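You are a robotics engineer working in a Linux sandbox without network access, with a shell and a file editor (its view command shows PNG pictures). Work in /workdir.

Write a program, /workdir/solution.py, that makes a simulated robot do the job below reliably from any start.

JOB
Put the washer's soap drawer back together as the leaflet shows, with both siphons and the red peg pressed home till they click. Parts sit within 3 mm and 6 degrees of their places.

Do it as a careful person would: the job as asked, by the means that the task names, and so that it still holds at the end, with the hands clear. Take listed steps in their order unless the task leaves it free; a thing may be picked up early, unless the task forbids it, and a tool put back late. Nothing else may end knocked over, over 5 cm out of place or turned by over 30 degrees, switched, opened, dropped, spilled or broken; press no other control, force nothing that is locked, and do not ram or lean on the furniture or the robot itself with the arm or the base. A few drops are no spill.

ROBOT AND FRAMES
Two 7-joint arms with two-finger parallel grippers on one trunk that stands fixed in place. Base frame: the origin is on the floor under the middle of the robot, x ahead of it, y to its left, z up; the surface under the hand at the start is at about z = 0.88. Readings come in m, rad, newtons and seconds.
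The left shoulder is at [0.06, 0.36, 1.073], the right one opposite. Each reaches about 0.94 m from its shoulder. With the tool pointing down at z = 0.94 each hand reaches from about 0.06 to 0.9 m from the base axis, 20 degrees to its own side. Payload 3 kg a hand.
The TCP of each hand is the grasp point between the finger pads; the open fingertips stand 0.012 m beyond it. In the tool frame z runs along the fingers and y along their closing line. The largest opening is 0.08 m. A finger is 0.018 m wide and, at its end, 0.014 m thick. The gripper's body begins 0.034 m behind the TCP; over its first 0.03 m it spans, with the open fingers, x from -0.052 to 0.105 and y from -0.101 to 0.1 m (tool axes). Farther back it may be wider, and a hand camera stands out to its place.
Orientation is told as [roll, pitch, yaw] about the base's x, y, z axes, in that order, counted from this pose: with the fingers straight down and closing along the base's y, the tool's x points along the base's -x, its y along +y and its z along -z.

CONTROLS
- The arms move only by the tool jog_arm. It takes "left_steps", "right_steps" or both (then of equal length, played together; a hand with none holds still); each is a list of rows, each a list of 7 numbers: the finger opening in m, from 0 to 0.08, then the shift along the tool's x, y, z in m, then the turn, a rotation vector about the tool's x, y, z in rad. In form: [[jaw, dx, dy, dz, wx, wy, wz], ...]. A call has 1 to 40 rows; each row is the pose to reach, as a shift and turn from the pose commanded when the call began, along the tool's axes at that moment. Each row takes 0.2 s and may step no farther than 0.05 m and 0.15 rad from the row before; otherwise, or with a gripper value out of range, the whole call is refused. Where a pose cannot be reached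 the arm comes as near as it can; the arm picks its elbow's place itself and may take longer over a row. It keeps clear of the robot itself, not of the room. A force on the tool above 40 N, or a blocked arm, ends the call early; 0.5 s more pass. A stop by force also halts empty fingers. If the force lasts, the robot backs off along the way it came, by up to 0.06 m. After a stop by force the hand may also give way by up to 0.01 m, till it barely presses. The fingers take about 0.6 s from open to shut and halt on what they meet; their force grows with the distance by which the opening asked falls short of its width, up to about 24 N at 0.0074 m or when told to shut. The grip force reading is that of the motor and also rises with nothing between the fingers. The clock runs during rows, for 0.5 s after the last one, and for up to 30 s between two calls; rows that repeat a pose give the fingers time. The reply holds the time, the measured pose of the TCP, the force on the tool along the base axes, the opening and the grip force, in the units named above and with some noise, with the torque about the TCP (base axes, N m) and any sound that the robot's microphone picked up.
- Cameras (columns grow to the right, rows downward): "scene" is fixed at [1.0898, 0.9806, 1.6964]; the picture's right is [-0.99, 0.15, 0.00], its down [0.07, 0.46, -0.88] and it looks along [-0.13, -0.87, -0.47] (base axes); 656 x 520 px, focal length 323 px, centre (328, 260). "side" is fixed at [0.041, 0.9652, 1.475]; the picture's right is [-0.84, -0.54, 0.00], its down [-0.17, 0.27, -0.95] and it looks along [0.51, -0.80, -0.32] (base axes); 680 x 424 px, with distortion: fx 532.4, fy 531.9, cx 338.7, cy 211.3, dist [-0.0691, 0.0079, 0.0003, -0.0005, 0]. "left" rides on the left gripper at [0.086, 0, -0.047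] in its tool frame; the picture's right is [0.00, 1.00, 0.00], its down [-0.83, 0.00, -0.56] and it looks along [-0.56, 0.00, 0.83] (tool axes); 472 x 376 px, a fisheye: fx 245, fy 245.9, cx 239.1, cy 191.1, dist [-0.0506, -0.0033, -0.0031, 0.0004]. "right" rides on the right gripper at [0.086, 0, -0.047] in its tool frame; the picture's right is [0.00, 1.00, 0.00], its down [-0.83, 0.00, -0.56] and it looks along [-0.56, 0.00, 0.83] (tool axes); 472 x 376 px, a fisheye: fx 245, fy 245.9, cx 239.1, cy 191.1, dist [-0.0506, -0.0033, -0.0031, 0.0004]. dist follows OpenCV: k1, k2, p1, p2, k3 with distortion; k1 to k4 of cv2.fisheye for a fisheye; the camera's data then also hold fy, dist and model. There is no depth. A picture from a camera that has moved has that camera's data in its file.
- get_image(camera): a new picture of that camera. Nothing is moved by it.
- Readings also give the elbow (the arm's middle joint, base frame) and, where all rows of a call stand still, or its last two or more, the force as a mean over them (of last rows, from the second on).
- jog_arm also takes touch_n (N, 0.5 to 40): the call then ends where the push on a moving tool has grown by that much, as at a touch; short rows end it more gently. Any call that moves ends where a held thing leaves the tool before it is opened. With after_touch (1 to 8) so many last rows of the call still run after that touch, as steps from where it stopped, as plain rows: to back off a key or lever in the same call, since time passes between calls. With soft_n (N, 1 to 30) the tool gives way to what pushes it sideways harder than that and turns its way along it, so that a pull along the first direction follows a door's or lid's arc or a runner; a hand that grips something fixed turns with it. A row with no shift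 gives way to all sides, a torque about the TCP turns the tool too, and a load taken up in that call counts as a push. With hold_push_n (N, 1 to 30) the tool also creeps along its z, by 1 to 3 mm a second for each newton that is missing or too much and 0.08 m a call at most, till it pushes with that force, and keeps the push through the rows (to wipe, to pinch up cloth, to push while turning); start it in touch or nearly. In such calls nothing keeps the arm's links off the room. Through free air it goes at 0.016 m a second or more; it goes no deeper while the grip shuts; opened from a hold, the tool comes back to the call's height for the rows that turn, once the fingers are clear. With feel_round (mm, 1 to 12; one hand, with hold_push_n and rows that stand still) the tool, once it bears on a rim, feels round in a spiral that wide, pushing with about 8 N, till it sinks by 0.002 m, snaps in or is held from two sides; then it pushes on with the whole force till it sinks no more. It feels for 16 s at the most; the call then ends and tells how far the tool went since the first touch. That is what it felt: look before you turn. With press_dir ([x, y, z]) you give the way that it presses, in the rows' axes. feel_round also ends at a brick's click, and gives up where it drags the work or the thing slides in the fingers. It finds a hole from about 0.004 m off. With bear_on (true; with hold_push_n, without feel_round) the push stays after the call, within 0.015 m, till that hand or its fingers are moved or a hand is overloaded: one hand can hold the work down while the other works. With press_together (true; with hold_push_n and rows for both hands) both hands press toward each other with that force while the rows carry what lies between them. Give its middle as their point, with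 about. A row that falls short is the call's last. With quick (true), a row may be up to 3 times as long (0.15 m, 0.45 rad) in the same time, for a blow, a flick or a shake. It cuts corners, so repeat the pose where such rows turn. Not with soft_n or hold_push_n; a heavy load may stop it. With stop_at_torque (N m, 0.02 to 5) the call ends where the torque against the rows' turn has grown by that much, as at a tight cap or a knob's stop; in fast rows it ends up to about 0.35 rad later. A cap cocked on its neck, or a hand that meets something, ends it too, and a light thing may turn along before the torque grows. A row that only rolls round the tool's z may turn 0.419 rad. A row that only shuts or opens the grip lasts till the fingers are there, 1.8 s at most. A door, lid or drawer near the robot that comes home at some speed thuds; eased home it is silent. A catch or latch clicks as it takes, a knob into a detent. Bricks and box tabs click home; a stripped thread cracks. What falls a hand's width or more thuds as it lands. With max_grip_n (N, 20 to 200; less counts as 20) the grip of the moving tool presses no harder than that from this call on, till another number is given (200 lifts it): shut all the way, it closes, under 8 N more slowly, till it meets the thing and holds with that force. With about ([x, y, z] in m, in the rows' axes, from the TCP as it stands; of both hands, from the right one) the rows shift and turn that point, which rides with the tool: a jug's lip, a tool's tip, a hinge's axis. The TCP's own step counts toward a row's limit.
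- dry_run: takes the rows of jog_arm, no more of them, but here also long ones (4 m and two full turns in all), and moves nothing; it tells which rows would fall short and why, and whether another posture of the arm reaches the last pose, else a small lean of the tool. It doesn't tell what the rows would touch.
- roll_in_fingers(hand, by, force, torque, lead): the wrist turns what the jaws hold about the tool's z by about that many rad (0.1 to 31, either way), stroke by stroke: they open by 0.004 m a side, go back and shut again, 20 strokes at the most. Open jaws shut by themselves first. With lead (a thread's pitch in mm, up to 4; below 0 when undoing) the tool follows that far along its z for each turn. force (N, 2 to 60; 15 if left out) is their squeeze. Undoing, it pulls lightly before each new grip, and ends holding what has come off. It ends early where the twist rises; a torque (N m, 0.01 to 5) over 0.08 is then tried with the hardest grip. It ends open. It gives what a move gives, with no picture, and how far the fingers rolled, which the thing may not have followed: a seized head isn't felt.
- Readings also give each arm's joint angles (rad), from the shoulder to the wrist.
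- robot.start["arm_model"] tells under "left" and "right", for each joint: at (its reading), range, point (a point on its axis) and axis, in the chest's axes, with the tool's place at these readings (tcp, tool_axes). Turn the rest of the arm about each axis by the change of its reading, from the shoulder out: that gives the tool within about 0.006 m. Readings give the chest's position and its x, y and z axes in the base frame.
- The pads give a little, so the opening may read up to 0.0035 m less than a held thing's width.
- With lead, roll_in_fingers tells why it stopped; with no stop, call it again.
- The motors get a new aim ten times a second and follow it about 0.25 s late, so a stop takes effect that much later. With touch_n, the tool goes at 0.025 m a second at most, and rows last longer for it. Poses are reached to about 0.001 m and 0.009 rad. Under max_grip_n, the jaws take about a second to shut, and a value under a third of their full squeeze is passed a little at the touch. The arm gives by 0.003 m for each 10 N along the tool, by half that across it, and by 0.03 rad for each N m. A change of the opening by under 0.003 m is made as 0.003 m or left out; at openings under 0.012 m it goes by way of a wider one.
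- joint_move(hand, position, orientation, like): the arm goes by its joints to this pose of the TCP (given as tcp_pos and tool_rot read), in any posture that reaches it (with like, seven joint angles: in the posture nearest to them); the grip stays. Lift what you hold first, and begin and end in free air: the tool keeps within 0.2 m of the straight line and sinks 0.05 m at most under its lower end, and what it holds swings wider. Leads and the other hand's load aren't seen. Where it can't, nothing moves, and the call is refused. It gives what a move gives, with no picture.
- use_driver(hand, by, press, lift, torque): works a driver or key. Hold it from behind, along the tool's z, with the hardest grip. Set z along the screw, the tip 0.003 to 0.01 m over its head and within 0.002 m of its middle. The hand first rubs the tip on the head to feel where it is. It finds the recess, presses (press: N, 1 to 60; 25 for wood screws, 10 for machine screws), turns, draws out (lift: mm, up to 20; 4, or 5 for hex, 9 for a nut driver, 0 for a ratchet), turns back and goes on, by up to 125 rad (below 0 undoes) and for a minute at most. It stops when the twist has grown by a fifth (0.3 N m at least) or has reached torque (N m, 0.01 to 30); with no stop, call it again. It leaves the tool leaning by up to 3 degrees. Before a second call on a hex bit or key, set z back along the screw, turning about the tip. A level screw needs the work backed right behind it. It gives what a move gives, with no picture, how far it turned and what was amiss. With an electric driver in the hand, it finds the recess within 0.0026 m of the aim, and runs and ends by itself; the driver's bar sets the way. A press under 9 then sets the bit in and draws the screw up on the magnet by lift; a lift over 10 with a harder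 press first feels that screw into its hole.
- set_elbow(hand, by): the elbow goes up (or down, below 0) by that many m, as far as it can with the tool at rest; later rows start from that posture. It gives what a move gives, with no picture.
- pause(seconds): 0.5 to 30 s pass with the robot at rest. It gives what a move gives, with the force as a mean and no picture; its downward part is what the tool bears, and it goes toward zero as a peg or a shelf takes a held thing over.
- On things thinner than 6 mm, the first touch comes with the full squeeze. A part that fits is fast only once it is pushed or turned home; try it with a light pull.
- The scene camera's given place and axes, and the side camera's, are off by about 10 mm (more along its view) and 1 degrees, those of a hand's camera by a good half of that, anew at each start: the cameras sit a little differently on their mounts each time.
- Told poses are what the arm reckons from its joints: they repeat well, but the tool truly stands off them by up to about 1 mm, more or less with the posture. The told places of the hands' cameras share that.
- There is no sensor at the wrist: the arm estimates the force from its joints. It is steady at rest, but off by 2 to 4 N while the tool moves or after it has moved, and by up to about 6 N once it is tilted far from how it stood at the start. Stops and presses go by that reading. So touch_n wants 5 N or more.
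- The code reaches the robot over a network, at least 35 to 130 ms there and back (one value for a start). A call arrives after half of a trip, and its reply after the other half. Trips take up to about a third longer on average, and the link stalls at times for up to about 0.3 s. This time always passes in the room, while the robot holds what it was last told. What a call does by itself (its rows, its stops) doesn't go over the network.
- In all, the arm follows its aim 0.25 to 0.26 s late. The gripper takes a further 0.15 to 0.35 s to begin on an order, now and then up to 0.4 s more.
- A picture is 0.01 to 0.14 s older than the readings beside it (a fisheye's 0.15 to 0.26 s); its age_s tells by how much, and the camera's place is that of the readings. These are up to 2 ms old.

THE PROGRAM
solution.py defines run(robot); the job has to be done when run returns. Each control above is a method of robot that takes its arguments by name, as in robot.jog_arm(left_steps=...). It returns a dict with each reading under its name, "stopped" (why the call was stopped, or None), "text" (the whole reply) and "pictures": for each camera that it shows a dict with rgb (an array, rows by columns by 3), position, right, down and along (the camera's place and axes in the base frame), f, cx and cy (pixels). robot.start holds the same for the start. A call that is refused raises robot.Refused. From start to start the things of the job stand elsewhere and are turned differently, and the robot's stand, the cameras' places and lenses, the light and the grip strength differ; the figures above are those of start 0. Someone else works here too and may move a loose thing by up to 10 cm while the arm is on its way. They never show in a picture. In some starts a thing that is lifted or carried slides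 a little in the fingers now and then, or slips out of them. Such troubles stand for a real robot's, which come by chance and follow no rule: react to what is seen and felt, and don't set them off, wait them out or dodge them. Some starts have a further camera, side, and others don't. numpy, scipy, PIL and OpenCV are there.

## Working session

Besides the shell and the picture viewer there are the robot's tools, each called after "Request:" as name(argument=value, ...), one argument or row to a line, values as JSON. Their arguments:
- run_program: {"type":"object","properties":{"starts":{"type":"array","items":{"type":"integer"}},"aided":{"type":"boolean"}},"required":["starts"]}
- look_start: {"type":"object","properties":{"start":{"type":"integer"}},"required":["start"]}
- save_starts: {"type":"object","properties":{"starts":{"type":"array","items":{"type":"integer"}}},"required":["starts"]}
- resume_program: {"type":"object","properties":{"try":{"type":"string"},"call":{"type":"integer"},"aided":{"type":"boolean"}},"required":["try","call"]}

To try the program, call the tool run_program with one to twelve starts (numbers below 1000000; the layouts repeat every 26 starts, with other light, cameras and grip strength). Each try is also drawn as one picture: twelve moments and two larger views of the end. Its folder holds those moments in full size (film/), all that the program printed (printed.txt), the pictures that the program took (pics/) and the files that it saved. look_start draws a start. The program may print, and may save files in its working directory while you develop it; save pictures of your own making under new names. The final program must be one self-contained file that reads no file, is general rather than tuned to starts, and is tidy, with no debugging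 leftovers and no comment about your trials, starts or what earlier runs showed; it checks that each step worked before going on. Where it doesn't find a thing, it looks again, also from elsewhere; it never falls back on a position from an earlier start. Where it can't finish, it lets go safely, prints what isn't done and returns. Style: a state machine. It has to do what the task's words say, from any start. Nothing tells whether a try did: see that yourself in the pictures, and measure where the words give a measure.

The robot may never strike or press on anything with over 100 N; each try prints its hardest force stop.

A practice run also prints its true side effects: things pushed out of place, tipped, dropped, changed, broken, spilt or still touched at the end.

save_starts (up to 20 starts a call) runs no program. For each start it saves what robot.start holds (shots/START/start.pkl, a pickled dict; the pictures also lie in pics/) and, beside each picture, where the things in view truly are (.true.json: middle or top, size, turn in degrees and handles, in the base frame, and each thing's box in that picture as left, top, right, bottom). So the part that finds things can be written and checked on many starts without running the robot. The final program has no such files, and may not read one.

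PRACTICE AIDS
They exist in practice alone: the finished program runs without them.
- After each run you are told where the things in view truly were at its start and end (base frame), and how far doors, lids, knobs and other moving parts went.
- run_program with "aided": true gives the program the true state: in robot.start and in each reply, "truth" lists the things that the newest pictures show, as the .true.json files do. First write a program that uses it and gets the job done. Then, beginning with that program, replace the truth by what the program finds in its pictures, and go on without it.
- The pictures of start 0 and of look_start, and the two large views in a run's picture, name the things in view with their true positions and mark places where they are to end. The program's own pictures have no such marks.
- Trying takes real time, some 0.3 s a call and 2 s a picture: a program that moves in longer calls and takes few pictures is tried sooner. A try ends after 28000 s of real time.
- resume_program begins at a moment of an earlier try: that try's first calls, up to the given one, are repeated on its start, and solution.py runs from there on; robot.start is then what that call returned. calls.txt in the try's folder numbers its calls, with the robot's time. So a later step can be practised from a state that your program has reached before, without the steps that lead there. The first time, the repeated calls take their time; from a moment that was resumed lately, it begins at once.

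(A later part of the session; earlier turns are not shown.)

```bash
cd /workdir && sed -n 1400,1880p solution.py
```

```text
        if fit.support > 0.6 and fit.count > 150:
            self.move_drawer(difference(self.drawer, fit.pose))
            self.misses = 0
        if self.misses == 0 or any(part.holder for part in self.parts):
            raise Setback("the drawer is not where it was")

    def look(self, hand, follow=True):
        """A new picture; what it shows of the drawer also tells where the hand truly is."""
        rig, view = self.rig, self.rig.picture(hand)
        fit = self.register(view, rig.drift[hand], follow)
        view.support = fit.support if fit.count > 25 else np.nan
        if fit.count > 60:
            self.misses = self.misses + 1 if fit.support < 0.3 else 0
        if self.misses > 2:
            self.refind_drawer(view)
        rig.drift[hand] = view.frame @ inverse(view.told @ rig.mount[hand])
        view.set_backdrop(self.white[hand], self.drawer, self.furniture())
        if not any(part.holder for part in self.parts):
            self.views.append(view)
        return view

    def search_all(self):
        """Looks for every loose part, the plain colours last as they are the hardest to tell."""
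        for part in sorted(self.parts, key=lambda part: (part.kind.colour == "grey", part.kind.colour == "black")):
            if not part.done:
                self.search(part)

    def search(self, part):
        """Looks for a resting part in the pictures at hand. Returns the merit of the best find."""
        others = Boxes.join([self.things(part)] + [
            other.shape.solid.grown(self.LOOK_GREY[other.kind.colour]).at(other.pose) for other in self.parts
            if part.kind.colour == "grey" and other.kind.colour in self.LOOK_GREY and other is not part and other.pose is not None])
        known = [part.pose] * (part.pose is not None)
        hints = [self.bench @ rack for rack in part.kind.racks] + [self.goal(part)] + known
        points = coloured_spots(self.views, part.kind, self.bench, others, 4)
        for t in known:
            middle = spot(t, part.shape.middle)
            points = sorted(points + [middle], key=lambda point: size(point - middle) > 0.07)
        best, merit = None, 0
        for point in points:
            fit, worth = search_part(self.views, part.kind, point, others, hints)
            if worth > 1:
                worth += sum(0.15 for t in known if apart(fit.pose, t, part.kind)[0] < 10 * MM)
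            best, merit = (fit, worth) if worth > merit else (best, merit)
            if merit > 1.4:
                break
        for rack in self.free_racks(part) if part.kind.colour == "grey" and merit < 1.25 else []:
            fit, worth = outline_at(self.views, part.kind, rack, others)
            best, merit = (fit, worth) if worth > merit else (best, merit)
        part.pose, part.bore = settled(levelled(best.pose, part.kind), part.shape, self.bench) if merit > 1 else None, 0.0
        if part.pose is not None:
            self.weigh_bore(part, self.views)
        return merit

    def free_racks(self, part):
        """The racks in which nothing can be standing but a part of this kind."""
        rivals = [other for other in self.parts if other is not part and np.array_equal(other.kind.racks, part.kind.racks)]
        return [t for t in self.bench @ np.array(part.kind.racks) if all(
            other.kind is part.kind if other.pose is None else apart(t, other.pose, part.kind)[0] > 15 * MM for other in rivals)]

    def weigh_bore(self, part, views):
        """Turns a siphon's pose end for end where the pictures show its bore at the other end."""
        if part.kind.bored:
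            part.bore += sum(bore_evidence(view, part.pose, self.things(part)) for view in views)
            if part.bore < 0:
                over = pose((0, 0, 39 * MM), turn(math.pi * EX))
                part.pose, part.bore = part.pose @ over, -part.bore
                if part.holder:
                    part.relabel(inverse(over))

    def confirm(self, part, view):
        """Whether the newest picture shows a resting part where it was; if so its pose is refined."""
        others = self.things(part)
        fit = fit_part([view], part.kind, part.pose, others, [1.5 * MM] * 3 + [0.03] * 3)
        if fit.count < 15:
            return True
        if fit.support + colour_share(view, part.kind, fit.pose, others) < 0.95:
            return False
        earlier = [other for other in self.views if other is not view]
        if earlier:
            earlier = telling_views(earlier, spot(part.pose, part.shape.middle), others, 2)
            fit = fit_part([view] + earlier, part.kind, fit.pose, others, [2 * MM] * 3 + [0.05] * 3)
        part.pose = fit.pose if part.holder else settled(fit.pose, part.shape, self.bench)
        self.weigh_bore(part, [view])
        return True

    @staticmethod
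    def flat_to_pads(flat, hold):
        """A hold without what it has, beyond the flat one, of shifts and turns out of the pads' plane."""
        return flat @ nudge(difference(flat, hold) * (1, 0, 1, 0, 1, 0))

    def take(self, part, hand, planned):
        """Notes that the fingers have shut on a part, which brings it midway between the pads and flat to them."""
        hold = self.flat_to_pads(planned.tools, inverse(part.pose) @ self.rig.tool(hand))
        part.holder, part.grasp = hand, Grasps(hold, planned.widths, planned.costs)
        part.pose, part.known_hold, self.views = self.held_pose(part), part.grasp.tools, []

    def let_go(self, part):
        part.pose = self.held_pose(part)
        part.holder, self.views = None, []

    def lose(self, part):
        """Notes that a part has slipped out of the fingers; it is expected right below them."""
        self.let_go(part)
        part.pose = raised(part.pose, BOARD_TOP - apply(part.pose, part.shape.points)[:, 2].min())

    def fit_at_seat(self, part):
        """The best pose for the part in or near its guide, and its merit. Grey is told by its edges, as shadows look grey."""
        others = self.things(part)
        fits = [fit_part(self.views, part.kind, raised(self.goal(part), height), others, (2 * MM,) * 3 + (0.04,) * 3, reach=4)
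                for height in np.arange(0, part.entry + 4 * MM, 4 * MM)]
        merits = [max(self.merit(part, fit, self.views, others), (fit.support + 0.42) * (part.kind.colour == "grey"))
                  + 0.05 * (self.proud(part, fit.pose) < 2 * MM) for fit in fits]
        return fits[np.argmax(merits)].pose, max(merits)

    def find_at_seat(self, part):
        """Whether the pictures show the part in its guide, home or standing proud; if so its pose is noted."""
        t, merit = self.fit_at_seat(part)
        if merit > 1.05:
            part.pose = t
        return merit > 1.05 and self.proud(part, t) < np.inf

    def is_home(self, part):
        return max(self.proud(part, part.pose), 0) + 20 * MM * apart(part.pose, self.goal(part), part.kind)[1] < 3 * MM

    def proud(self, part, t):
        """How high a part at that pose stands above its seat; inf if it is not in its guide."""
        goal, middle = self.goal(part), part.shape.middle
        offset = spot(t, middle) - spot(goal, middle)
        guided = size(offset[:2]) < part.slack + 0.15 * abs(offset[2]) and apart(t, goal, part.kind)[1] < 5 * DEG + 15 * abs(offset[2])
        return offset[2] if guided and offset[2] < part.entry - 2 * MM else np.inf

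    @staticmethod
    def merit(part, fit, views, others):
        return fit.support + np.mean([colour_share(view, part.kind, fit.pose, others) for view in views])

    def measure_hold(self, part, views):
        """Fits the part in the fingers, where it may have slid or turned. Returns the fit's merit.

        A single picture tells little about depth, so it has to speak clearly for a change from the known hold.
        The part stays flat to the pads, the more so the thinner it is.
        """
        tool, others = self.rig.tool(part.holder), self.things(part)
        guess, alone = tool @ inverse(part.known_hold), len(views) == 1
        wobble = 0.001 + 9 * part.grasp.widths ** 2
        tight, loose = [(slide, 0.5 * MM, slide, wobble, swing, wobble + 0.004) for slide, swing in ((0.7 * MM, 0.015), (4 * MM, 0.12))]
        fits = [fit_part(views, part.kind, guess, others, spread, tool, reach=6) for spread in (tight, loose)]
        if fits[0].count < 15:
            return 1.0
        if max(fit.support for fit in fits) < 0.75:
            rng = np.random.default_rng(0)
            slides = rng.normal(size=(3000, 6)) * (6 * MM, 0, 7 * MM, 0, 0.25, 0)
            slides[::2, 4] *= 3.5
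            poses = tool @ nudge(slides) @ inverse(tool) @ guess
            scores = Silhouette(views, part.kind, spot(guess, part.shape.middle), others).score(poses)
            scores -= 0.03 * np.abs(slides[:, 4]) * abs(scores.max())
            picks = np.concatenate([np.argsort(-scores)[:4], unlike(poses, scores, part.kind, 3)[1:]])
            fits += [fit_part(views, part.kind, slid, others, loose, tool, reach=6) for slid in poses[picks]]
        merits = np.array([self.merit(part, fit, views, others) - 0.1 * apart(fit.pose, guess, part.kind)[1] for fit in fits])
        merits[2:] -= 0.05
        merits[0] += 0.1 if alone else -0.03
        if merits.max() > 0.9:
            part.grasp.tools = inverse(fits[merits.argmax()].pose) @ tool
            if not alone:
                part.known_hold = self.flat_to_pads(part.known_hold, part.grasp.tools)
        part.pose = self.held_pose(part)
        if not alone or merits.argmax() == 0:
            self.weigh_bore(part, views)
        return merits.max()


# ---------------------------------------------------------------------------
# Planning: grasps, passes from hand to hand, and places to look from
# ---------------------------------------------------------------------------

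APPROACH, LIFT, ABOVE_HOVER, SPARE = 55 * MM, 60 * MM, 35 * MM, 4 * MM
TIGHT = (30 * MM, 20 * MM)
PASS_COST, FETCH_COST = 2.0, 10.0
Stance = namedtuple("Stance", "cost hand tool joints grasp spare lift", defaults=(None, None, LIFT))


def least_gap(boxes, lines, fixed, need):
    """The least gap of the boxes along lines of poses (n, steps, 4, 4); it stops looking where that is under `need`."""
    gaps = np.full(len(lines), 0.012)
    frames = np.broadcast_to(boxes.frames, (len(lines),) + boxes.frames.shape[-3:])
    for k, first in itertools.product(range(lines.shape[1]), range(0, len(lines), 2000)):
        some = first + np.nonzero(gaps[first:first + 2000] >= need)[0]
        gaps[some] = np.minimum(gaps[some], Boxes(frames[some], boxes.halves).at(lines[some, k]).gap(fixed, 0.012))
    return gaps


def crowding(gaps, need):
    return np.where(gaps >= need, np.maximum(1 - gaps / (6 * MM), 0), np.inf)


def lean(tools):
    return 1 + tools[..., 2, 2]


def at_rest(axes, kind):
    """The nearest ways (n, 3, 3) for a part to lie or stand level."""
    up = axes[:, 2]
    nearest = np.sign(up) * (np.abs(up) == np.abs(up).max(1, keepdims=True))
    if kind.round:
        nearest = np.where(np.abs(up[:, 2:]) > 0.71, nearest, unit(up * (1, 1, 0)))
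    across = np.cross(nearest, up)
    return axes @ turn(unit(across) * np.arcsin(size(across))[:, None])


class Planner:
    def __init__(self, rig, scene):
        self.rig, self.scene = rig, scene
        self.rng = np.random.default_rng(0)
        self.parked = {hand: Boxes.join([]) for hand in HANDS}
        self.partners, self.shunned = {}, []

    def postures(self, hand, lines, fixed):
        """For lines of poses, the best posture to begin each in, and its cost (inf where there is none).

        Where things stand in the way of nearly all the usual postures, the elbow is swung about.
        """
        if not len(lines):
            return np.zeros((0, 7)), np.zeros(0)
        arm = self.rig.arms[hand]
        starts, ok = arm.postures_for(lines[:, 0], int(np.clip(1500 // len(lines), 4, 30)))
        joints, costs, blocked = self._best_postures(hand, lines, fixed, starts, ok)
        if np.isfinite(costs).sum() < 10 and blocked.any():
            some = np.nonzero(blocked)[0][:80]
            joints[some], costs[some], _ = self._best_postures(hand, lines[some], fixed, *arm.swung(lines[some, 0], joints[some]))
        return joints, costs

    def _best_postures(self, hand, lines, fixed, starts, ok):
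        arm, costs, reach = self.rig.arms[hand], np.full(ok.shape, np.inf), ok.copy()
        if ok.any():
            path, through = arm.follow(lines[np.nonzero(ok)[0]], starts[ok])
            gaps = np.full(len(path), -1.0)
            gaps[through] = Space(arm, None, fixed).limb_gap(path[through][:, [0, len(lines[0]) // 2, -1]]).min(1, initial=1)
            costs[ok], reach[ok] = 0.25 * arm.strain(path).max(1) + crowding(gaps / 3, MM / 3), through
        best = np.arange(len(lines)), (np.minimum(costs, 99) - reach + 0.02 * size(starts - self.rig.joints(hand))).argmin(1)
        return starts[best], costs[best], reach[best] & np.isinf(costs[best])

    def stances(self, hand, lines, costs, fixed, grasps=None, spares=None, most=900):
        """The cheapest lines that the arm can follow, as stances with their index. What has failed before costs more."""
        for stance in self.shunned:
            if stance.hand == hand:
                costs = costs + 0.7 * np.exp(-size(difference(stance.tool, lines[:, 0]) * (25, 25, 25, 2, 2, 2)) ** 2)
        some = np.argsort(costs)[:min(most, np.isfinite(costs).sum())]
        joints, effort = self.postures(hand, lines[some], fixed)
        found = [(Stance(costs[k] + e, hand, lines[k, 0], q, grasps and grasps[k], None if spares is None else spares[k]), k)
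                 for k, q, e in zip(some, joints, effort) if np.isfinite(e)]
        return sorted(found, key=lambda pair: pair[0].cost)

    def _round_about(self, part, hand):
        return Boxes.join([self.scene.things(part), self.parked[OTHER[hand]]])

    @staticmethod
    def spun(kind, grasps):
        """Each grasp in each of the part's like turns, and which grasp each of these came from."""
        spin, index = np.divmod(np.arange(len(kind.spins) * len(grasps.costs)), len(grasps.costs))
        return Grasps(kind.spins[spin] @ grasps.tools[index], grasps.widths[index], grasps.costs[index]), index

    @staticmethod
    def _pick_lines(tools, approach, lift):
        return np.stack([backed(tools, share * approach) for share in (1, 0.55, 0.22, 0)]
                        + [raised(tools, share * lift) for share in (0.33, 0.67, 1)], 1)

    def picks(self, part, t, grasps, approach=APPROACH, lift=LIFT):
        """Ways to take a part that rests at pose t with these grasps, with the index of their grasp."""
        tools, things = t @ grasps.tools, self.scene.things(part)
        lines = self._pick_lines(tools, approach, lift)
        costs, spares = np.full(len(tools), np.inf), np.zeros(len(tools))
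        for spare, extra in ((2.5 * MM, 1.0), (4.5 * MM, 0.4), (8 * MM, 0.0)):
            some = np.nonzero(np.isfinite(costs) | (extra == 1.0))[0]
            gaps = least_gap(grasps[some].hands(spare), lines[some][:, [3, 2, 1, 0, 4, 5, 6]], things, 0.7 * MM)
            trial = crowding(gaps, 0.7 * MM) + extra
            better = some[trial < costs[some]]
            costs[better], spares[better] = trial[trial < costs[some]], spare
        costs += grasps.costs + 0.8 * lean(tools)
        found = [(stance._replace(lift=lift), k) for hand in HANDS
                 for stance, k in self.stances(hand, lines[:, [0, 1, 3, 5, 6]], costs, self._round_about(part, hand), grasps, spares)]
        return sorted(found, key=lambda pair: pair[0].cost)

    def tweaked(self, part, grasps):
        """For a part in a tight corner: the grasps that most nearly fit, shifted and slanted a little in many ways."""
        lines = self._pick_lines(part.pose @ grasps.tools, *TIGHT)
        gaps = least_gap(grasps.hands(2.5 * MM), lines, self.scene.things(part), -0.012)
        some, tip = np.repeat(np.argsort(-gaps)[:40], 200), pose(10 * MM * EZ)
        tweaks = self.rng.uniform((-6, 0, -5, -8, -8, -8), (6, 0, 1, 8, 8, 8), (len(some), 6)) * np.repeat((MM, DEG), 3)
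        tools = grasps.tools[some] @ tip @ nudge(tweaks) @ inverse(tip)
        local = apply(inverse(tools), part.shape.filling) / MM
        between = np.sum((np.abs(local[..., 0]) < 8) & (np.abs(local[..., 2] - 1) < 10), 1)
        tweaked = Grasps(tools, grasps.widths[some] + 3 * MM, UNSURE + 30 / (between + 1))
        return tweaked[between > 2].fitting(part.shape)

    def placings(self, part, grasps, hands, need=0.7 * MM):
        """Ways to bring a part to its seat with these grasps and that much room for the hand, with the index of their grasp."""
        grasps, index = self.spun(part.kind, grasps)
        tools = self.scene.goal(part) @ grasps.tools
        keep = (lean(tools) < 0.6) & (grasps.costs < UNSURE)
        grasps, index, tools = grasps[keep], index[keep], tools[keep]
        heights = np.linspace(part.hover + ABOVE_HOVER, part.release, 6)
        lines = np.stack([raised(tools, up) for up in heights] + [backed(raised(tools, part.release), back)
                                                                  for back in (15 * MM, 30 * MM, APPROACH)], 1)
        gaps = least_gap(grasps.hands(SPARE), lines[:, [5, 4, 6, 3, 7, 2, 8, 1, 0]], self.scene.things(part), need)
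        costs = crowding(gaps, need) + grasps.costs + 2.5 * lean(tools)
        return [(stance, index[k]) for hand in hands
                for stance, k in self.stances(hand, lines[:, [0, 2, 4, 5, 8]], costs, self._round_about(part, hand), grasps)]

    def pairings(self, kind, held, grasps):
        """The cost of each of these grasps (as spun) for a second hand, while the first one holds the part."""
        fixed = Boxes.join([held.hands(SPARE).at(backed(held.tools, back)) for back in (0, 20 * MM)] + [held.hands(0).at(held.tools)])
        costs = np.full(len(grasps.costs), np.inf)
        facing = grasps.tools[:, :3, 2] @ held.tools[:3, 2]
        bodies = [Boxes.join([PALM, LENS])]
        some = np.nonzero((facing < 0.75) & (grasps.costs < UNSURE))[0]
        lines = np.stack([backed(grasps.tools[some], back) for back in (0, 15 * MM, 35 * MM)], 1)
        wide = least_gap(bodies[0].grown(8 * MM), lines[:, :1], fixed, 0)
        some, lines, wide = some[wide >= 0], lines[wide >= 0], wide[wide >= 0]
        gaps = np.minimum(least_gap(grasps[some].hands(6 * MM), lines, fixed, 2.5 * MM),
                          least_gap(grasps[some].hands(-MM), lines[:, :1], fixed, 2.5 * MM))
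        costs[some] = 1.5 * crowding(gaps, 2.5 * MM) + 0.5 * crowding(wide / 2, 0) + 0.6 * np.maximum(facing[some] + 0.3, 0)
        return costs

    def onward(self, part, passes):
        """For each hand, what it costs to get from each grasp to the seat with at most so many passes."""
        kind = part.kind
        tables = {hand: np.full(len(kind.grasps.costs), np.inf) for hand in HANDS}
        for stance, k in self.placings(part, kind.grasps, HANDS):
            tables[stance.hand][k] = min(tables[stance.hand][k], stance.cost)
        yield tables
        grasps, before = self.spun(kind, kind.grasps)[0], dict.fromkeys(HANDS, np.inf)
        for _ in range(passes):
            news = {hand: np.where(tables[hand] < before[hand], tables[hand], np.inf) for hand in HANDS}
            before, tables = tables, dict(tables)
            for hand in HANDS:
                table = news[OTHER[hand]]
                for _ in range(6):
                    k = table.argmin()
                    if np.isinf(table[k]):
                        break
                    if (kind, k) not in self.partners:
                        self.partners[kind, k] = self.pairings(kind, kind.grasps[k], grasps).reshape(len(kind.spins), -1).min(0)
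                    through = before[OTHER[hand]][k] + PASS_COST + self.partners[kind, k] + kind.grasps.costs
                    tables[hand] = np.minimum(tables[hand], through)
                    alike = size(difference(kind.grasps.tools[k], kind.grasps.tools) * (40, 40, 40, 1, 1, 1))
                    table += 1.5 * np.exp(-alike ** 2)
                    table[k] = np.inf
            yield tables

    def pick_plans(self, part):
        """Ways to take the part, the best first. Those that lead no farther than to a free place cost much more.

        Where the room is tight, a shorter way in and a shorter lift will do.
        """
        grasps, index = self.spun(part.kind, part.kind.grasps)
        downward = lean(part.pose @ grasps.tools) < 1.02
        grasps, index = grasps[downward], index[downward]
        picks, plans = self.picks(part, part.pose, grasps), []
        if len(picks) < 10 or picks[0][0].cost > UNSURE:
            picks += [(stance._replace(cost=stance.cost + 1), k) for stance, k in self.picks(part, part.pose, grasps, *TIGHT)]
        if not picks:
            return [stance for stance, _ in self.picks(part, part.pose, self.tweaked(part, grasps), *TIGHT)]
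        fetch = FETCH_COST + 2 * part.setbacks
        for passes, tables in enumerate(self.onward(part, 3)):
            plans = sorted((stance._replace(cost=stance.cost + min(tables[stance.hand][index[k]], fetch)) for stance, k in picks),
                           key=lambda plan: plan.cost)
            if plans[0].cost < min(stance.cost for stance, _ in picks) + (passes + 1) * (PASS_COST + 1):
                break
        return plans

    def place_plans(self, part):
        held = Grasps(part.grasp.tools[None], np.array([part.grasp.widths]), np.zeros(1))
        return [stance for stance, _ in self.placings(part, held, [part.holder], -0.8 * MM)]

    def pass_plans(self, part):
        """Pairs of stances, the giver's and the taker's, for passing the part to the other hand."""
        taker = OTHER[part.holder]
        grasps, index = self.spun(part.kind, part.kind.grasps)
        pairing = self.pairings(part.kind, part.grasp, grasps)
        for tables in self.onward(part, 2):
            costs = pairing + tables[taker][index]
            for _ in range(6):
                k = costs.argmin()
                if np.isinf(costs[k]):
                    break
                yield from self._meetings(part, grasps[k])[:2]
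                costs += 0.7 * np.exp(-size(difference(grasps.tools[k], grasps.tools)[:, 3:]) ** 2)
                costs[k] = np.inf

    def _inward(self, places):
        """How far in from the border of the workplace these places are, seen from above."""
        local = apply(inverse(self.scene.bench @ WORKPLACE.frames[0]), places)
        return np.min(WORKPLACE.halves[0, :2] - np.abs(local[:, :2]), 1)

    def _meetings(self, part, grasp):
        giver, taker, things = part.holder, OTHER[part.holder], self.scene.things(part)
        count = 8000
        places = self.rng.uniform((0.36, -0.25, TABLE_TOP + 0.06), (0.72, 0.25, TABLE_TOP + 0.42), (count, 3))
        poses = pose(places, Rotation.random(count, random_state=self.rng).as_matrix())
        tools = {giver: poses @ part.grasp.tools, taker: poses @ grasp.tools}
        across = (tools["right"][:, 1, 2] - tools["left"][:, 1, 2])
        costs = 5 * (places[:, 2] - TABLE_TOP) + 6 * np.maximum(0.12 - BODY.solid.at(self.scene.drawer).distance(
            places * (1, 1, 0) + BOARD_TOP * EZ).min(1), 0) + 0.3 * (lean(tools[giver]) + lean(tools[taker])) - 0.5 * across
        costs += 12 * np.maximum(0.17 - self._inward(places), 0)
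        costs[(self._inward(places) < 0.08) | (across < 0.3) | (np.maximum(lean(tools[giver]), lean(tools[taker])) > 1.35)] = np.inf
        lines = {giver: np.stack([tools[giver], backed(tools[giver], APPROACH)], 1),
                 taker: np.stack([backed(tools[taker], APPROACH), tools[taker]], 1)}
        for hand in HANDS:
            some = np.isfinite(costs)
            costs[some] += crowding(least_gap(hand_boxes(0.05).grown(6 * MM), lines[hand][some], things, 6 * MM), 6 * MM)
        takers = {k: stance for stance, k in self.stances(taker, lines[taker], costs, things, most=400)}
        costs = np.array([takers[k].cost if k in takers else np.inf for k in range(count)])
        pairs = []
        for stance, k in self.stances(giver, lines[giver], costs, things)[:20]:
            giving, taking = [self.rig.arms[s.hand].boxes(s.joints) for s in (stance, takers[k])]
            if giving.gap(taking, 0.06) > 0.04:
                pairs.append((stance, takers[k]._replace(grasp=grasp, spare=6 * MM)))
        return pairs

    def press_plans(self, part):
        """Stances from which the shut fingertips come down on top of a part that stands in its seat."""
        top = self.scene.goal(part) @ pose(part.shape.points[:, 2].max() * EZ)
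        leans = pose(axes=turn(np.array([0, 0.25, -0.25])[:, None] * EY) @ TOOL_DOWN)
        tools = backed((top @ spins(24)[:, None] @ leans).reshape(-1, 4, 4), 12 * MM)
        lines = np.stack([raised(tools, up) for up in (APPROACH, 30 * MM, 12 * MM, 0)], 1)
        costs = crowding(least_gap(hand_boxes(0), lines, self.scene.things(part), MM), MM) + 20 * lean(tools)
        return sorted((stance._replace(cost=stance.cost + 0.1 * size(stance.joints - self.rig.joints(hand))) for hand in HANDS
                       for stance, _ in self.stances(hand, lines, costs, self._round_about(part, hand))), key=lambda stance: stance.cost)

    def put_down_plans(self, part):
        """Stances over free places on the bench; from there the hand goes straight down.

        If it is sure how the part will come to rest, places from which it is easily got to its seat come first.
        """
        hand, count, things, hold = part.holder, 6000, self.scene.things(part), part.grasp.tools
        axes = turn(self.rng.normal(size=(count, 3)) * (0.3, 0.3, 0)) @ turn(self.rng.uniform(-3.2, 3.2, (count, 1)) * EZ) @ TOOL_DOWN
        level = at_rest(axes @ hold[:3, :3].T, part.kind)
        axes[::2] = level[::2] @ hold[:3, :3]
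        tools = pose(self.rng.uniform((0.36, -0.35, 0), (0.9, 0.35, 0), (count, 3)), axes)
        off_board = Boxes.spanning([BOARD]).grown(EZ).at(self.scene.bench).distance(tools[:, :3, 3] + BOARD_TOP * EZ)[:, 0]
        ground = np.where(off_board < 0, BOARD_TOP, TABLE_TOP)
        tools[:, 2, 3] = ground + 2 * MM - self.scene.hand(hand).at(tools).corners()[..., 2].min(1)
        poses, inward = tools @ inverse(hold), self._inward(tools[:, :3, 3])
        fall = part.shape.solid.at(poses).corners()[..., 2].min(1) - ground
        upright = Boxes(*[array[things.corners().reshape(-1, 8, 3)[..., 2].max(1) > BOARD_TOP + 3 * MM]
                          for array in (things.frames, things.halves)])
        lines = np.stack([raised(tools, LIFT), raised(tools, 30 * MM), tools], 1)
        costs = (60 * fall + lean(tools) + 2 * size(tools[:, :2, 3] - (0.5, 0)) + 60 * np.maximum(0.12 - inward, 0)
                 + 25 * np.maximum(0.11 - upright.distance(tools[:, :3, 3]).min(1), 0) + 20 * np.maximum(0.06 - np.abs(off_board), 0)
                 + 2 * size(turn_vector(level.transpose(0, 2, 1) @ poses[:, :3, :3])))
        for fixed, need in ((upright, 8 * MM), (things, MM)):
            costs[(least_gap(self.scene.hand(hand), lines, fixed, need) < need) | (inward < 0.05)] = np.inf
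        plans = []
        for stance, k in self.stances(hand, lines, costs, self._round_about(part, hand)):
            if len(plans) < 10 and all(size((stance.tool - other.tool)[:2, 3]) > 0.05 for other, _ in plans):
                plans.append((stance, raised(pose(poses[k, :3, 3], level[k]), 2 * MM - fall[k])))
        if part.grasp.costs < UNSURE:
            *_, tables = self.onward(part, 2)
            plans.sort(key=lambda plan: plan[0].cost + self._prospect(part, plan[1], tables))
        return [stance for stance, _ in plans]

    def _prospect(self, part, t, tables):
        """What it would cost to get the part to its seat from resting at pose t."""
        grasps, index = self.spun(part.kind, part.kind.grasps)
        useful = (lean(t @ grasps.tools) < 0.6) & np.isfinite(np.minimum(*tables.values()))[index]
        return min([stance.cost + tables[stance.hand][index[useful][k]] for stance, k in self.picks(part, t, grasps[useful])]
                   + [2 * FETCH_COST])

    def watch_plans(self, part):
        """Stances from which the free hand's camera sees the part over its seat, across the view of the holding hand's."""
        holder, scene, rig = part.holder, self.scene, self.rig
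        tool, limb = rig.tool(holder), scene.limb(holder)
        drop = part.release - part.hover - ABOVE_HOVER
        fixed = Boxes.join([scene.things(), scene.hand(holder).grown(10 * MM).at(backed(raised(tool, drop), APPROACH))]
                           + [limb.grown(12 * MM).at(pose(share * drop * EZ)) for share in (-0.3, 0.4, 1)])
        points = apply(raised(scene.held_pose(part), -ABOVE_HOVER / 2), part.shape.filling[:20])
        own = unit((spot(tool, CAMERA[:3, 3]) - points.mean(0)) * (1, 1, 0))

        def merit(ways, _):
            return -2.5 * np.abs(ways @ own) - 2 * np.abs(ways[:, 2] - 0.5)
```

```bash
cd /workdir && sed -n 1880,2400p solution.py
```

```text
        return (self.viewpoints(OTHER[holder], points, 0.17, merit, fixed=fixed)
                or self.viewpoints(OTHER[holder], points, 0.25, merit, fixed=fixed))

    def viewpoints(self, hand, points, distance, merit, without=None, fixed=None):
        """Stances from which the camera sees the points from about that far; merit rates directions and tool poses."""
        count, aim, rng = 2500, points.mean(0), self.rng
        fixed = fixed or Boxes.join([self.scene.things(), self.scene.unknown, self.scene.limb(OTHER[hand])])
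        screens = Boxes.join([self.scene.things(without), hand_boxes(self.rig.opening(OTHER[hand])).at(self.rig.tool(OTHER[hand]))])
        axes = turn(rng.normal(size=(count, 3)) * (0.45, 0.45, 0)) @ turn(rng.uniform(-3.2, 3.2, (count, 1)) * EZ) @ TOOL_DOWN
        rays = unit(rng.uniform((-0.45, -0.5, 1), (0.45, 0.1, 1), (count, 3)))
        ranges = distance * rng.uniform(0.85, 1.6, count)
        tools = pose(aim - (axes @ apply(CAMERA, rays * ranges[:, None])[..., None])[..., 0], axes)
        eyes = spot(tools, CAMERA[:3, 3])
        costs = 2 * np.abs(ranges / distance - 1) + 0.5 * lean(tools) + size(rays - (0, -0.2, 1)) - merit(unit(eyes - aim), tools)
        costs += crowding(least_gap(self.scene.hand(hand).grown(4 * MM), tools[:, None], fixed, 9 * MM), 9 * MM)
        some = np.argsort(costs)[:min(500, np.isfinite(costs).sum())]
        toward = (eyes[some, None] - points).reshape(-1, 3)
        hidden = screens.depth(np.tile(points, (len(some), 1)), unit(toward)) < size(toward)
        return [stance for stance, _ in self.stances(hand, tools[some, None], costs[some] + 5 * hidden.reshape(
            len(some), len(points)).mean(1), fixed, most=120)]


# ---------------------------------------------------------------------------
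# Taking the hands from place to place
# ---------------------------------------------------------------------------

TOUCH = 8


def from_above(ways, least):
    return -4 * np.maximum(least - ways[:, 2], 0)


class Mover:
    def __init__(self, rig, scene, planner):
        self.rig, self.scene, self.planner = rig, scene, planner
        self.homes, self.latest = {}, []
        for hand in HANDS:
            tool = pose((0.40, 0.44 * SIDE[hand], 1.3), TOOL_DOWN)
            joints = planner.postures(hand, tool[None, None], Boxes.join([]))[0][0]
            self.homes[hand] = Stance(0, hand, tool, joints)
            planner.parked[hand] = Boxes.join([rig.arms[hand].boxes(joints), hand_boxes(WIDE_OPEN).at(tool)])

    def surroundings(self, hand):
        return Boxes.join([self.scene.things(), self.scene.unknown, self.scene.limb(OTHER[hand])])

    def go(self, stances, tries=6):
        """Takes the first of the stances that a free way leads to, and keeps high on the way. Returns it, or None."""
        for stance in stances[:tries]:
            hand, boxes = stance.hand, self.scene.hand(stance.hand)
            lowest = boxes.at(np.array([self.rig.tool(hand), stance.tool])).corners()[..., 2].min()
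            floor = Boxes.spanning([(250, 1500, -1000, 1000, 0, min(lowest, BOARD_TOP + 0.09) / MM - 15)])
            space = Space(self.rig.arms[hand], boxes, Boxes.join([self.surroundings(hand), floor]))
            way = space.way(self.rig.joints(hand), stance.joints, self.detours(stance) if self.scene.load(hand) else [])
            self.latest = [stance]
            if way is not None and self.rig.swing(hand, way, stance.tool):
                return stance
        return None

    def detours(self, stance):
        """Postures by which a part is carried round an end of the open drawer rather than across it, the nearer end first."""
        arm, start, drawer = self.rig.arms[stance.hand], self.rig.joints(stance.hand), self.scene.drawer
        ends = apply(inverse(drawer), np.array([self.rig.tool(stance.hand)[:3, 3], stance.tool[:3, 3]]))
        if ends[:, 1].min() > -0.07 or ends[:, 1].max() < 0.07 or np.abs(ends[:, 0].mean()) > 0.17 + np.ptp(ends[:, 0]) / 2:
            return
        seeds = start + np.array([[0.2], [0.7]]) * (stance.joints - start)
        for x, rise in itertools.product(sorted((-0.165, 0.165), key=lambda x: np.abs(ends[:, 0] - x).sum()), (0, 0.05)):
            places = [(x, 0.06 * np.sign(y), max(z, 0.08) + rise) for _, y, z in ends]
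            vias, ok = arm.solve(pose(apply(drawer, np.array(places)), arm.tool(seeds)[:, :3, :3]), seeds, 8)
            if ok.all():
                yield vias

    def is_parked(self, hand):
        return self.rig.near(hand, self.homes[hand].tool, 0.01)

    def park(self, hand):
        """Takes an arm to its place of rest. Where it is hemmed in, it backs off first, or the other arm makes way."""
        other = OTHER[hand]
        for attempt in range(5):
            if self.is_parked(hand) or self.go([self.homes[hand]]):
                return
            if attempt != 1 or self.is_parked(other) or not self.go([self.homes[other]]):
                self.withdraw(hand, np.inf)
        raise Setback(f"there is no free way to park the {hand} arm")

    def withdraw(self, hand, room=12 * MM):
        """Takes a hand that has less than that much room out by the straight way with the most."""
        tool, boxes, fixed = self.rig.tool(hand), self.scene.hand(hand), self.surroundings(hand)
        if boxes.at(tool).gap(fixed) > room:
            return
        ways = unit(np.array([EZ, EZ - tool[:3, 2], -tool[:3, 2], EZ + SIDE[hand] * EY]))
        lines = shifted(tool, ways[:, None] * np.array([4, 10, 20, 35, 60])[:, None] * MM)
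        through = self.rig.arms[hand].follow(lines, np.tile(self.rig.joints(hand), (len(ways), 1)))[1]
        gaps = boxes.at(lines).gap(fixed, 0.012)
        merits = gaps.min(1) + 0.2 * gaps.mean(1) + 0.005 * through + 0.0001 * SIDE[hand] * ways[:, 1]
        self.rig.line(hand, lines[merits.argmax(), -1], 4 * MM, touch_n=15)

    def look_at(self, hand, points, distance, merit, without=None):
        """A picture of the points from a place that merit rates well, or None if the hand gets to none."""
        if self.go(self.planner.viewpoints(hand, points, distance, merit, without)):
            return self.scene.look(hand)
        return None

    def look_round(self, points, distance, count, liking=None, without=None):
        """Pictures of the points from different sides, by the hand that is nearer or else by the other."""
        aim, ways = points.mean(0), []

        def merit(directions, _):
            news = np.min([size(directions - way) for way in ways] + [np.full(len(directions), 0.9)], 0)
            return 2.5 * news + from_above(directions, 0.7) + (liking(directions) if liking else 0)

        for hand in sorted(HANDS, key=lambda h: -SIDE[h] * aim[1]):
            if len(ways) < count and not self.scene.load(hand):
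                self.park(OTHER[hand])
                self.rig.grip(hand, WIDE_OPEN)
                while len(ways) < count:
                    view = self.look_at(hand, points, distance, merit, without)
                    if view is None:
                        break
                    ways.append(unit(view.eye - aim))


# ---------------------------------------------------------------------------
# The job, as a state machine: each state does one step, checks it, and returns the next state
# ---------------------------------------------------------------------------

def cloud(middle, halves):
    return middle + np.array(list(itertools.product((-1, 1), repeat=3))) * halves


class Job:
    MOST_SETBACKS = 9

    def __init__(self, robot):
        self.rig = Rig(robot)
        self.scene = Scene(self.rig)
        self.planner = Planner(self.rig, self.scene)
        self.mover = Mover(self.rig, self.scene, self.planner)
        self.calibration, self.part = None, None
        self.setbacks, self.moves, self.checks = 0, 0, 0

    def run(self):
        state = self.find_drawer
        while state:
            try:
                state = state()
            except Setback as setback:
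                print(f"{self.part.name if self.part else 'looking round'}: {setback}")
                self.setbacks += 1
                state = self.recover if self.setbacks < 40 else None
        self.finish()

    # Getting to know the bench

    def find_drawer(self):
        rig, scene, views = self.rig, self.scene, []
        for hand in HANDS:
            rig.slide(hand, raised(rig.tool(hand), 1.28 - rig.tool(hand)[2, 3]), 0.04)
        shift = self.planner.rng.normal(size=3) * (0.05, 0.04, 0) * min(self.setbacks, 1)
        for hand in HANDS:
            self.mover.park(OTHER[hand])
            tool = pose(shift + (0.55, 0.2 * SIDE[hand], 1.26), TOOL_DOWN)
            found = self.planner.stances(hand, tool[None, None], np.zeros(1), scene.things())
            if self.mover.go([stance for stance, _ in found]):
                views.append(rig.picture(hand))
        fits = find_drawer(views) if views else []
        if not any(fit.support > 0.55 for fit in fits):
            raise Setback("the drawer is not to be seen")
        self.calibration = Calibration(max(fits, key=lambda fit: fit.support).pose)
        for view, fit in zip(views, fits):
            if fit.support > 0.5:
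                self.calibration.add(view, fit)
        scene.views = views
        scene.place_drawer(self.calibration.drawer, sure=False)
        return self.calibrate

    def calibrate(self):
        rig, scene, calibration = self.rig, self.scene, self.calibration
        for hand in HANDS:
            self.mover.park(OTHER[hand])
            turns, misses = [], 0

            def merit(ways, tools):
                news = [size(turn_vector(tools[:, :3, :3] @ axes.T)) for axes in turns] + [np.full(len(tools), 1.1)]
                return 2 * np.min(news, 0) + 2 * from_above(ways, 0.8)

            while len(turns) < 5 and misses < 4:
                rig.mount.update(calibration.mounts)
                view = fit = None
                if self.mover.go(self.planner.viewpoints(hand, apply(scene.drawer, cloud(0.05 * EZ, (0.1, 0.06, 0))), 0.22, merit)):
                    view = rig.picture(hand)
                    fit = fit_drawer(view, calibration.drawer, [5 * MM, 11 * MM, 18 * MM])
                if fit is None or fit.support < 0.6:
                    misses += 1
                    continue
                if fit_drawer(view, fit.pose @ ABOUT_TURN, []).support > fit.support + 0.02 and not scene.sure:
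                    raise Setback("the drawer lies the other way round")
                calibration.add(view, fit)
                scene.place_drawer(calibration.drawer, sure=True)
                scene.views.append(view)
                turns.append(rig.tool(hand)[:3, :3])
            if len(turns) < 3:
                raise Setback(f"the {hand} camera does not show the drawer well")
        rig.mount.update(calibration.mounts)
        scene.settle_views()
        return self.survey

    def survey(self):
        """Looks over the bench, and wider if something is still missing."""
        scene = self.scene
        near = [(-0.23, 0.03), (0.23, 0.03)] + [(0, 0.03)] * (not scene.views)
        for places in (near, [(0, -0.22), (0, 0.13), (-0.3, -0.2), (0.3, -0.2), (-0.35, 0.1), (0.35, 0.1)]):
            for x, y in places:
                self.mover.look_round(apply(scene.bench, cloud((x, y, 0.03), (0.08, 0.07, 0))), 0.23, 3 if places is near else 2)
            scene.search_all()
            if all(part.pose is not None for part in scene.parts if part is self.part or not self.part):
                break
        scene.unknown = None
        return self.choose

    # One part after the other

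    def choose(self):
        waiting = [part for part in self.scene.parts if not part.done and part.setbacks < self.MOST_SETBACKS]
        self.part, self.moves = waiting[0] if waiting else None, 0
        return self.inspect if waiting else self.check_all

    def inspect(self):
        """Finds the part in close pictures from two sides; for a siphon, from toward its ends till one shows the bore."""
        part, scene = self.part, self.scene
        for attempt in range(3):
            if part.pose is None:
                break
            before, end_on = part.pose, (2 + 3 * attempt) * part.kind.bored
            self.mover.look_round(apply(before, part.shape.filling[:12]), 0.12 + part.shape.radius, 2,
                                  lambda ways: end_on * np.abs(ways @ before[:3, 2]), part)
            scene.search(part)
            if part.pose is not None and apart(part.pose, before, part.kind)[0] < 0.04:
                if part.clicked or (scene.proud(part, part.pose) < np.inf and part.presses < 3):
                    return self.verify
                if attempt or not part.kind.bored or part.bore > 8:
                    return self.pick
        part.setbacks += 1
        scene.views = []
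        return self.survey

    def pick(self):
        part, rig = self.part, self.rig
        plans = self.planner.pick_plans(part)
        if not plans:
            part.setbacks += 2
            raise Setback("there is no room for a hand to take it")
        for hand in (plans[0].hand, OTHER[plans[0].hand]):
            own, plan = [plan for plan in plans if plan.hand == hand], None
            if own:
                self.mover.park(OTHER[hand])
                rig.grip(hand, max(plan.grasp.openings(plan.spare) for plan in own[:3]))
                plan = self.mover.go(own)
            if plan:
                break
        else:
            raise Setback("no free way leads to it")
        self.close_on(plan)
        rig.slide(hand, raised(rig.tool(hand), 16 * MM), 3 * MM, touch_n=20)
        rig.slide(hand, raised(rig.tool(hand), plan.lift - 16 * MM), 8 * MM)
        return self.hold

    def close_on(self, plan):
        """From its stance, a hand closes in on the part, looking as it goes, and grips it."""
        part, rig, scene, hand, grasp = self.part, self.rig, self.scene, plan.hand, plan.grasp
        opening, axis = grasp.openings(plan.spare), part.pose[:3, 2]
        rig.grip(hand, opening)
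        for back in (None, 18 * MM):
            if back:
                rig.slide(hand, backed(part.pose @ grasp.tools, back), 5 * MM, touch_n=TOUCH)
            if not scene.confirm(part, scene.look(hand)) or part.pose[:3, 2] @ axis < 0:
                raise Setback("it does not lie as it seemed to")
        goal = part.pose @ grasp.tools
        rig.slide(hand, backed(goal, 16 * MM), 2 * MM, touch_n=TOUCH)
        rig.line(hand, goal, 2 * MM, touch_n=TOUCH)
        if not rig.near(hand, goal, 3 * MM):
            raise Setback("the fingers met something on the way in")
        if not part.holder and np.ptp(apply(part.pose, part.shape.points)[:, 2]) < 7 * MM:
            rig.push(hand, -EZ, 3 * MM, 4)
        width = rig.grip(hand, 0)
        if not (width > 0.3 * grasp.widths if grasp.costs >= UNSURE else abs(width + 0.8 * MM - grasp.widths) < 2.2 * MM + 0.03 * width):
            rig.grip(hand, opening)
            raise Setback(f"the fingers shut to {width / MM:.1f} mm instead of {grasp.widths / MM:.1f} mm")
        scene.take(part, hand, grasp)

    def check_grip(self):
        if not self.scene.holds(self.part):
            raise Setback("it has slipped out of the fingers")

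    def look_at_hold(self, with_both):
        """Measures how the part sits in the fingers. Returns the merit of that, and whether it has slid."""
        part, scene, before = self.part, self.scene, self.part.grasp.tools
        views = [scene.look(part.holder)] + ([scene.look(OTHER[part.holder], follow=False)] if with_both else [])
        self.check_grip()
        merit = scene.measure_hold(part, views)
        distance, angle = apart(inverse(before), inverse(part.grasp.tools), part.kind)
        return merit, distance > 3.5 * MM or angle > 7 * DEG

    def hold_is_unchanged(self, with_both):
        merit, slid = self.look_at_hold(with_both)
        if merit < 0.8:
            raise Setback("it is not in the fingers as it should be")
        return not slid

    def hold(self):
        """With the part in a hand: to its seat if this hold allows that, else to the other hand, else onto the table."""
        part, mover = self.part, self.mover
        self.moves += 1
        self.check_grip()
        if part.grasp.costs >= UNSURE or self.moves > 7 or part.misfits > 1 or part.setbacks >= self.MOST_SETBACKS:
            return self.put_down
        merit, slid = self.look_at_hold(False)
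        if slid or merit < 1.1:
            self.hold_is_unchanged(mover.go(self.planner.watch_plans(part)) is not None)
        mover.park(OTHER[part.holder])
        stance = mover.go(self.planner.place_plans(part))
        if stance is None:
            return self.hand_over
        part.relabel(stance.grasp.tools @ inverse(part.grasp.tools))
        return self.insert

    def hand_over(self):
        part, rig, mover = self.part, self.rig, self.mover
        giver, taker = part.holder, OTHER[part.holder]
        for giving, taking in itertools.islice(self.planner.pass_plans(part), 8):
            rig.grip(taker, taking.grasp.openings(taking.spare))
            if mover.go([giving]) and mover.go([taking]):
                break
        else:
            return self.put_down
        if not self.hold_is_unchanged(True):
            return self.hold
        given = part.grasp
        self.close_on(taking)
        goal = backed(rig.tool(giver), APPROACH)
        for spare in (SPARE, 2 * SPARE):
            rig.grip(giver, given.openings(spare))
            if not rig.line(giver, goal, 4 * MM, touch_n=TOUCH):
                return self.hold
        raise Setback("the first hand does not come free")

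    def put_down(self):
        part, rig, scene = self.part, self.rig, self.scene
        hand = part.holder
        self.mover.park(OTHER[hand])
        if self.mover.go(self.planner.put_down_plans(part)) is None:
            raise Setback("there is no free place to put it down")
        self.check_grip()
        start = rig.tool(hand)
        if not rig.line(hand, raised(start, 20 * MM - LIFT), 5 * MM, touch_n=TOUCH):
            rig.line(hand, raised(start, -LIFT - 2 * MM), 1.2 * MM, touch_n=TOUCH)
        rig.grip(hand, rig.opening(hand) + 20 * MM)
        scene.let_go(part)
        part.setbacks, part.misfits = part.setbacks + 1, 0
        rig.slide(hand, raised(rig.tool(hand), LIFT), 5 * MM)
        return self.choose

    def over_seat(self, height):
        """The tool's pose that holds the part so high over its seat."""
        return raised(self.scene.goal(self.part) @ self.part.grasp.tools, height)

    def height(self):
        return self.rig.tool(self.part.holder)[2, 3] - self.over_seat(0)[2, 3]

    def insert(self):
        """Aims by what both hands' cameras show; where the part does not go in, it aims anew."""
        part, rig = self.part, self.rig
        watched = self.mover.go(self.planner.watch_plans(part)) is not None
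        if not self.hold_is_unchanged(watched):
            return self.hold
        for reach in (3 * MM, 3 * MM, 5 * MM):
            rig.slide(part.holder, self.over_seat(part.hover), 5 * MM, touch_n=TOUCH)
            if not self.hold_is_unchanged(watched):
                self.mover.withdraw(part.holder)
                return self.hold
            if self.lower(reach) or self.sticks():
                return self.release
        part.misfits += 1
        raise Setback("it does not go into its place")

    def lower(self, reach):
        """Lowers the part into its guide, feeling round where it meets something. Tells whether it went in."""
        part, rig, hand = self.part, self.rig, self.part.holder
        rig.heard_click()
        if not any(rig.line(hand, self.over_seat(part.entry + height), 2.5 * MM, np.inf, touch_n=TOUCH)
                   for height in (5 * MM, 3 * MM, 1.5 * MM)):
            rig.line(hand, self.over_seat(part.release - 1.5 * MM), 1.5 * MM, 3 * MM, touch_n=TOUCH)
        self.check_grip()
        if self.height() > part.inside:
            rig.feel_down(hand, 12 if part.clicks else 8, reach)
            self.check_grip()
            if self.height() > part.release + 1.5 * MM:
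                rig.line(hand, raised(rig.tool(hand), part.release - 1.5 * MM - self.height()), 1.5 * MM, 3 * MM, touch_n=TOUCH)
        part.clicked = rig.heard_click() and part.clicks
        return part.clicked or self.height() < part.inside

    def sticks(self):
        """Raises the part a little. If the light drawer comes along, the part is in after all and goes down again."""
        rig, hand = self.rig, self.part.holder
        before = [self.scene.look(camera, follow=False) for camera in HANDS]
        start = rig.tool(hand)
        rig.line(hand, raised(start, 6 * MM), 2 * MM, touch_n=15)
        if not any(self.scene.look(view.hand, follow=False).support < 0.55 * view.support for view in before):
            return False
        rig.line(hand, start, 2 * MM, touch_n=TOUCH)
        return True

    def release(self):
        part, rig, scene, hand = self.part, self.rig, self.scene, self.part.holder
        way_out = np.array([backed(rig.tool(hand), share * APPROACH) for share in (0, 0.25, 0.5, 1)])
        spare = next((spare for spare in (12 * MM, 8 * MM, 6 * MM)
                      if part.grasp.hands(spare).at(way_out).gap(scene.things(part)).min() > 1.5 * MM), SPARE)
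        rig.grip(hand, part.grasp.openings(spare))
        scene.let_go(part)
        part.presses = part.misfits = 0
        rig.slide(hand, way_out[-1], 4 * MM)
        if part.clicks and rig.grip(hand, 0) > 3 * MM:
            part.holder = hand
            raise Setback("it has come along with the fingers")
        return self.press if part.clicks else self.verify

    def press(self):
        """The shut fingertips push the part down its guide: firmly if it has to click, else lightly."""
        part, rig, scene = self.part, self.rig, self.scene
        part.presses += 1
        plans = self.planner.press_plans(part)
        hand = plans[0].hand if plans else HANDS[0]
        self.mover.park(OTHER[hand])
        rig.grip(hand, 0)
        stance = self.mover.go([plan for plan in plans if plan.hand == hand])
        if stance is None:
            raise Setback("no hand gets over it to press it")
        scene.look(hand)
        height = np.clip(scene.proud(part, part.pose), 0, part.entry)
        rig.heard_click()
        rig.line(hand, raised(stance.tool, height + 4 * MM - APPROACH), 3 * MM, 0.5 * MM, touch_n=TOUCH)
        rig.push(hand, -EZ, rig.tool(hand)[2, 3] - stance.tool[2, 3] + APPROACH + 5 * MM, 29 if part.clicks else 10)
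        part.clicked |= rig.heard_click() and part.clicks
        rig.slide(hand, stance.tool, 6 * MM)
        scene.views = []
        return self.verify

    def is_seen_in_seat(self, part):
        scene = self.scene
        top = apply(scene.goal(part), part.shape.points[np.argsort(part.shape.points[:, 2])[-12:]])
        face = scene.drawer[:3, 0] * (not part.kind.round)
        for _ in range(2):
            self.mover.look_round(top, 0.17, 2, lambda ways: 1.5 * np.abs(ways @ face), part)
            if scene.find_at_seat(part):
                return True
        return False

    def verify(self):
        """A part that clicks is home once it has clicked; any other has to be seen in its seat."""
        part, scene = self.part, self.scene
        if not part.clicked and not self.is_seen_in_seat(part):
            raise Setback("it does not sit in its place")
        if part.clicked if part.clicks else scene.is_home(part):
            part.done, part.pose = True, scene.goal(part)
            self.planner.shunned = []
            return self.choose
        if part.presses < 3:
            return self.press
        raise Setback("it does not go home")

    def check_all(self):
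        """A last look over the drawer. A part that close pictures don't show in its seat either is done again."""
        scene = self.scene
        self.checks, scene.views = self.checks + 1, []
        self.mover.look_round(apply(scene.drawer, cloud(0.05 * EZ, (0.11, 0.05, 0))), 0.2, 3)
        doubtful = [part for part in scene.parts if part.done and not part.clicks and not scene.find_at_seat(part)]
        for part in doubtful:
            part.done = self.is_seen_in_seat(part)
        for part in scene.parts:
            if part.done:
                part.pose = scene.goal(part)
        return self.choose if not all(part.done for part in doubtful) and self.checks < 3 else None

    def recover(self):
        part, scene = self.part, self.scene
        self.planner.shunned += self.mover.latest
        if part and part.holder and not scene.holds(part):
            self.rig.grip(part.holder, 0.03)
            scene.lose(part)
        for hand in sorted(HANDS, key=lambda hand: scene.load(hand) is not None):
            self.mover.withdraw(hand)
        if not scene.white:
            scene.bench = None
            return self.find_drawer
        if part is None:
            return self.survey
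        part.setbacks += 1
        scene.views = []
        return self.hold if part.holder else self.choose

    def finish(self):
        """Puts down what a hand still holds, takes both hands away, and tells how far the job got."""
        steps = [self.put_down] * bool(self.part and self.part.holder)
        for step in steps + [functools.partial(move, hand) for move in (self.mover.withdraw, self.mover.park) for hand in HANDS]:
            try:
                step()
            except Setback as setback:
                print(setback)
        missing = [part.name for part in self.scene.parts if not part.done]
        print("Not done: " + ", ".join(missing) if missing else "The drawer is together.")


def run(robot):
    Job(robot).run()
```

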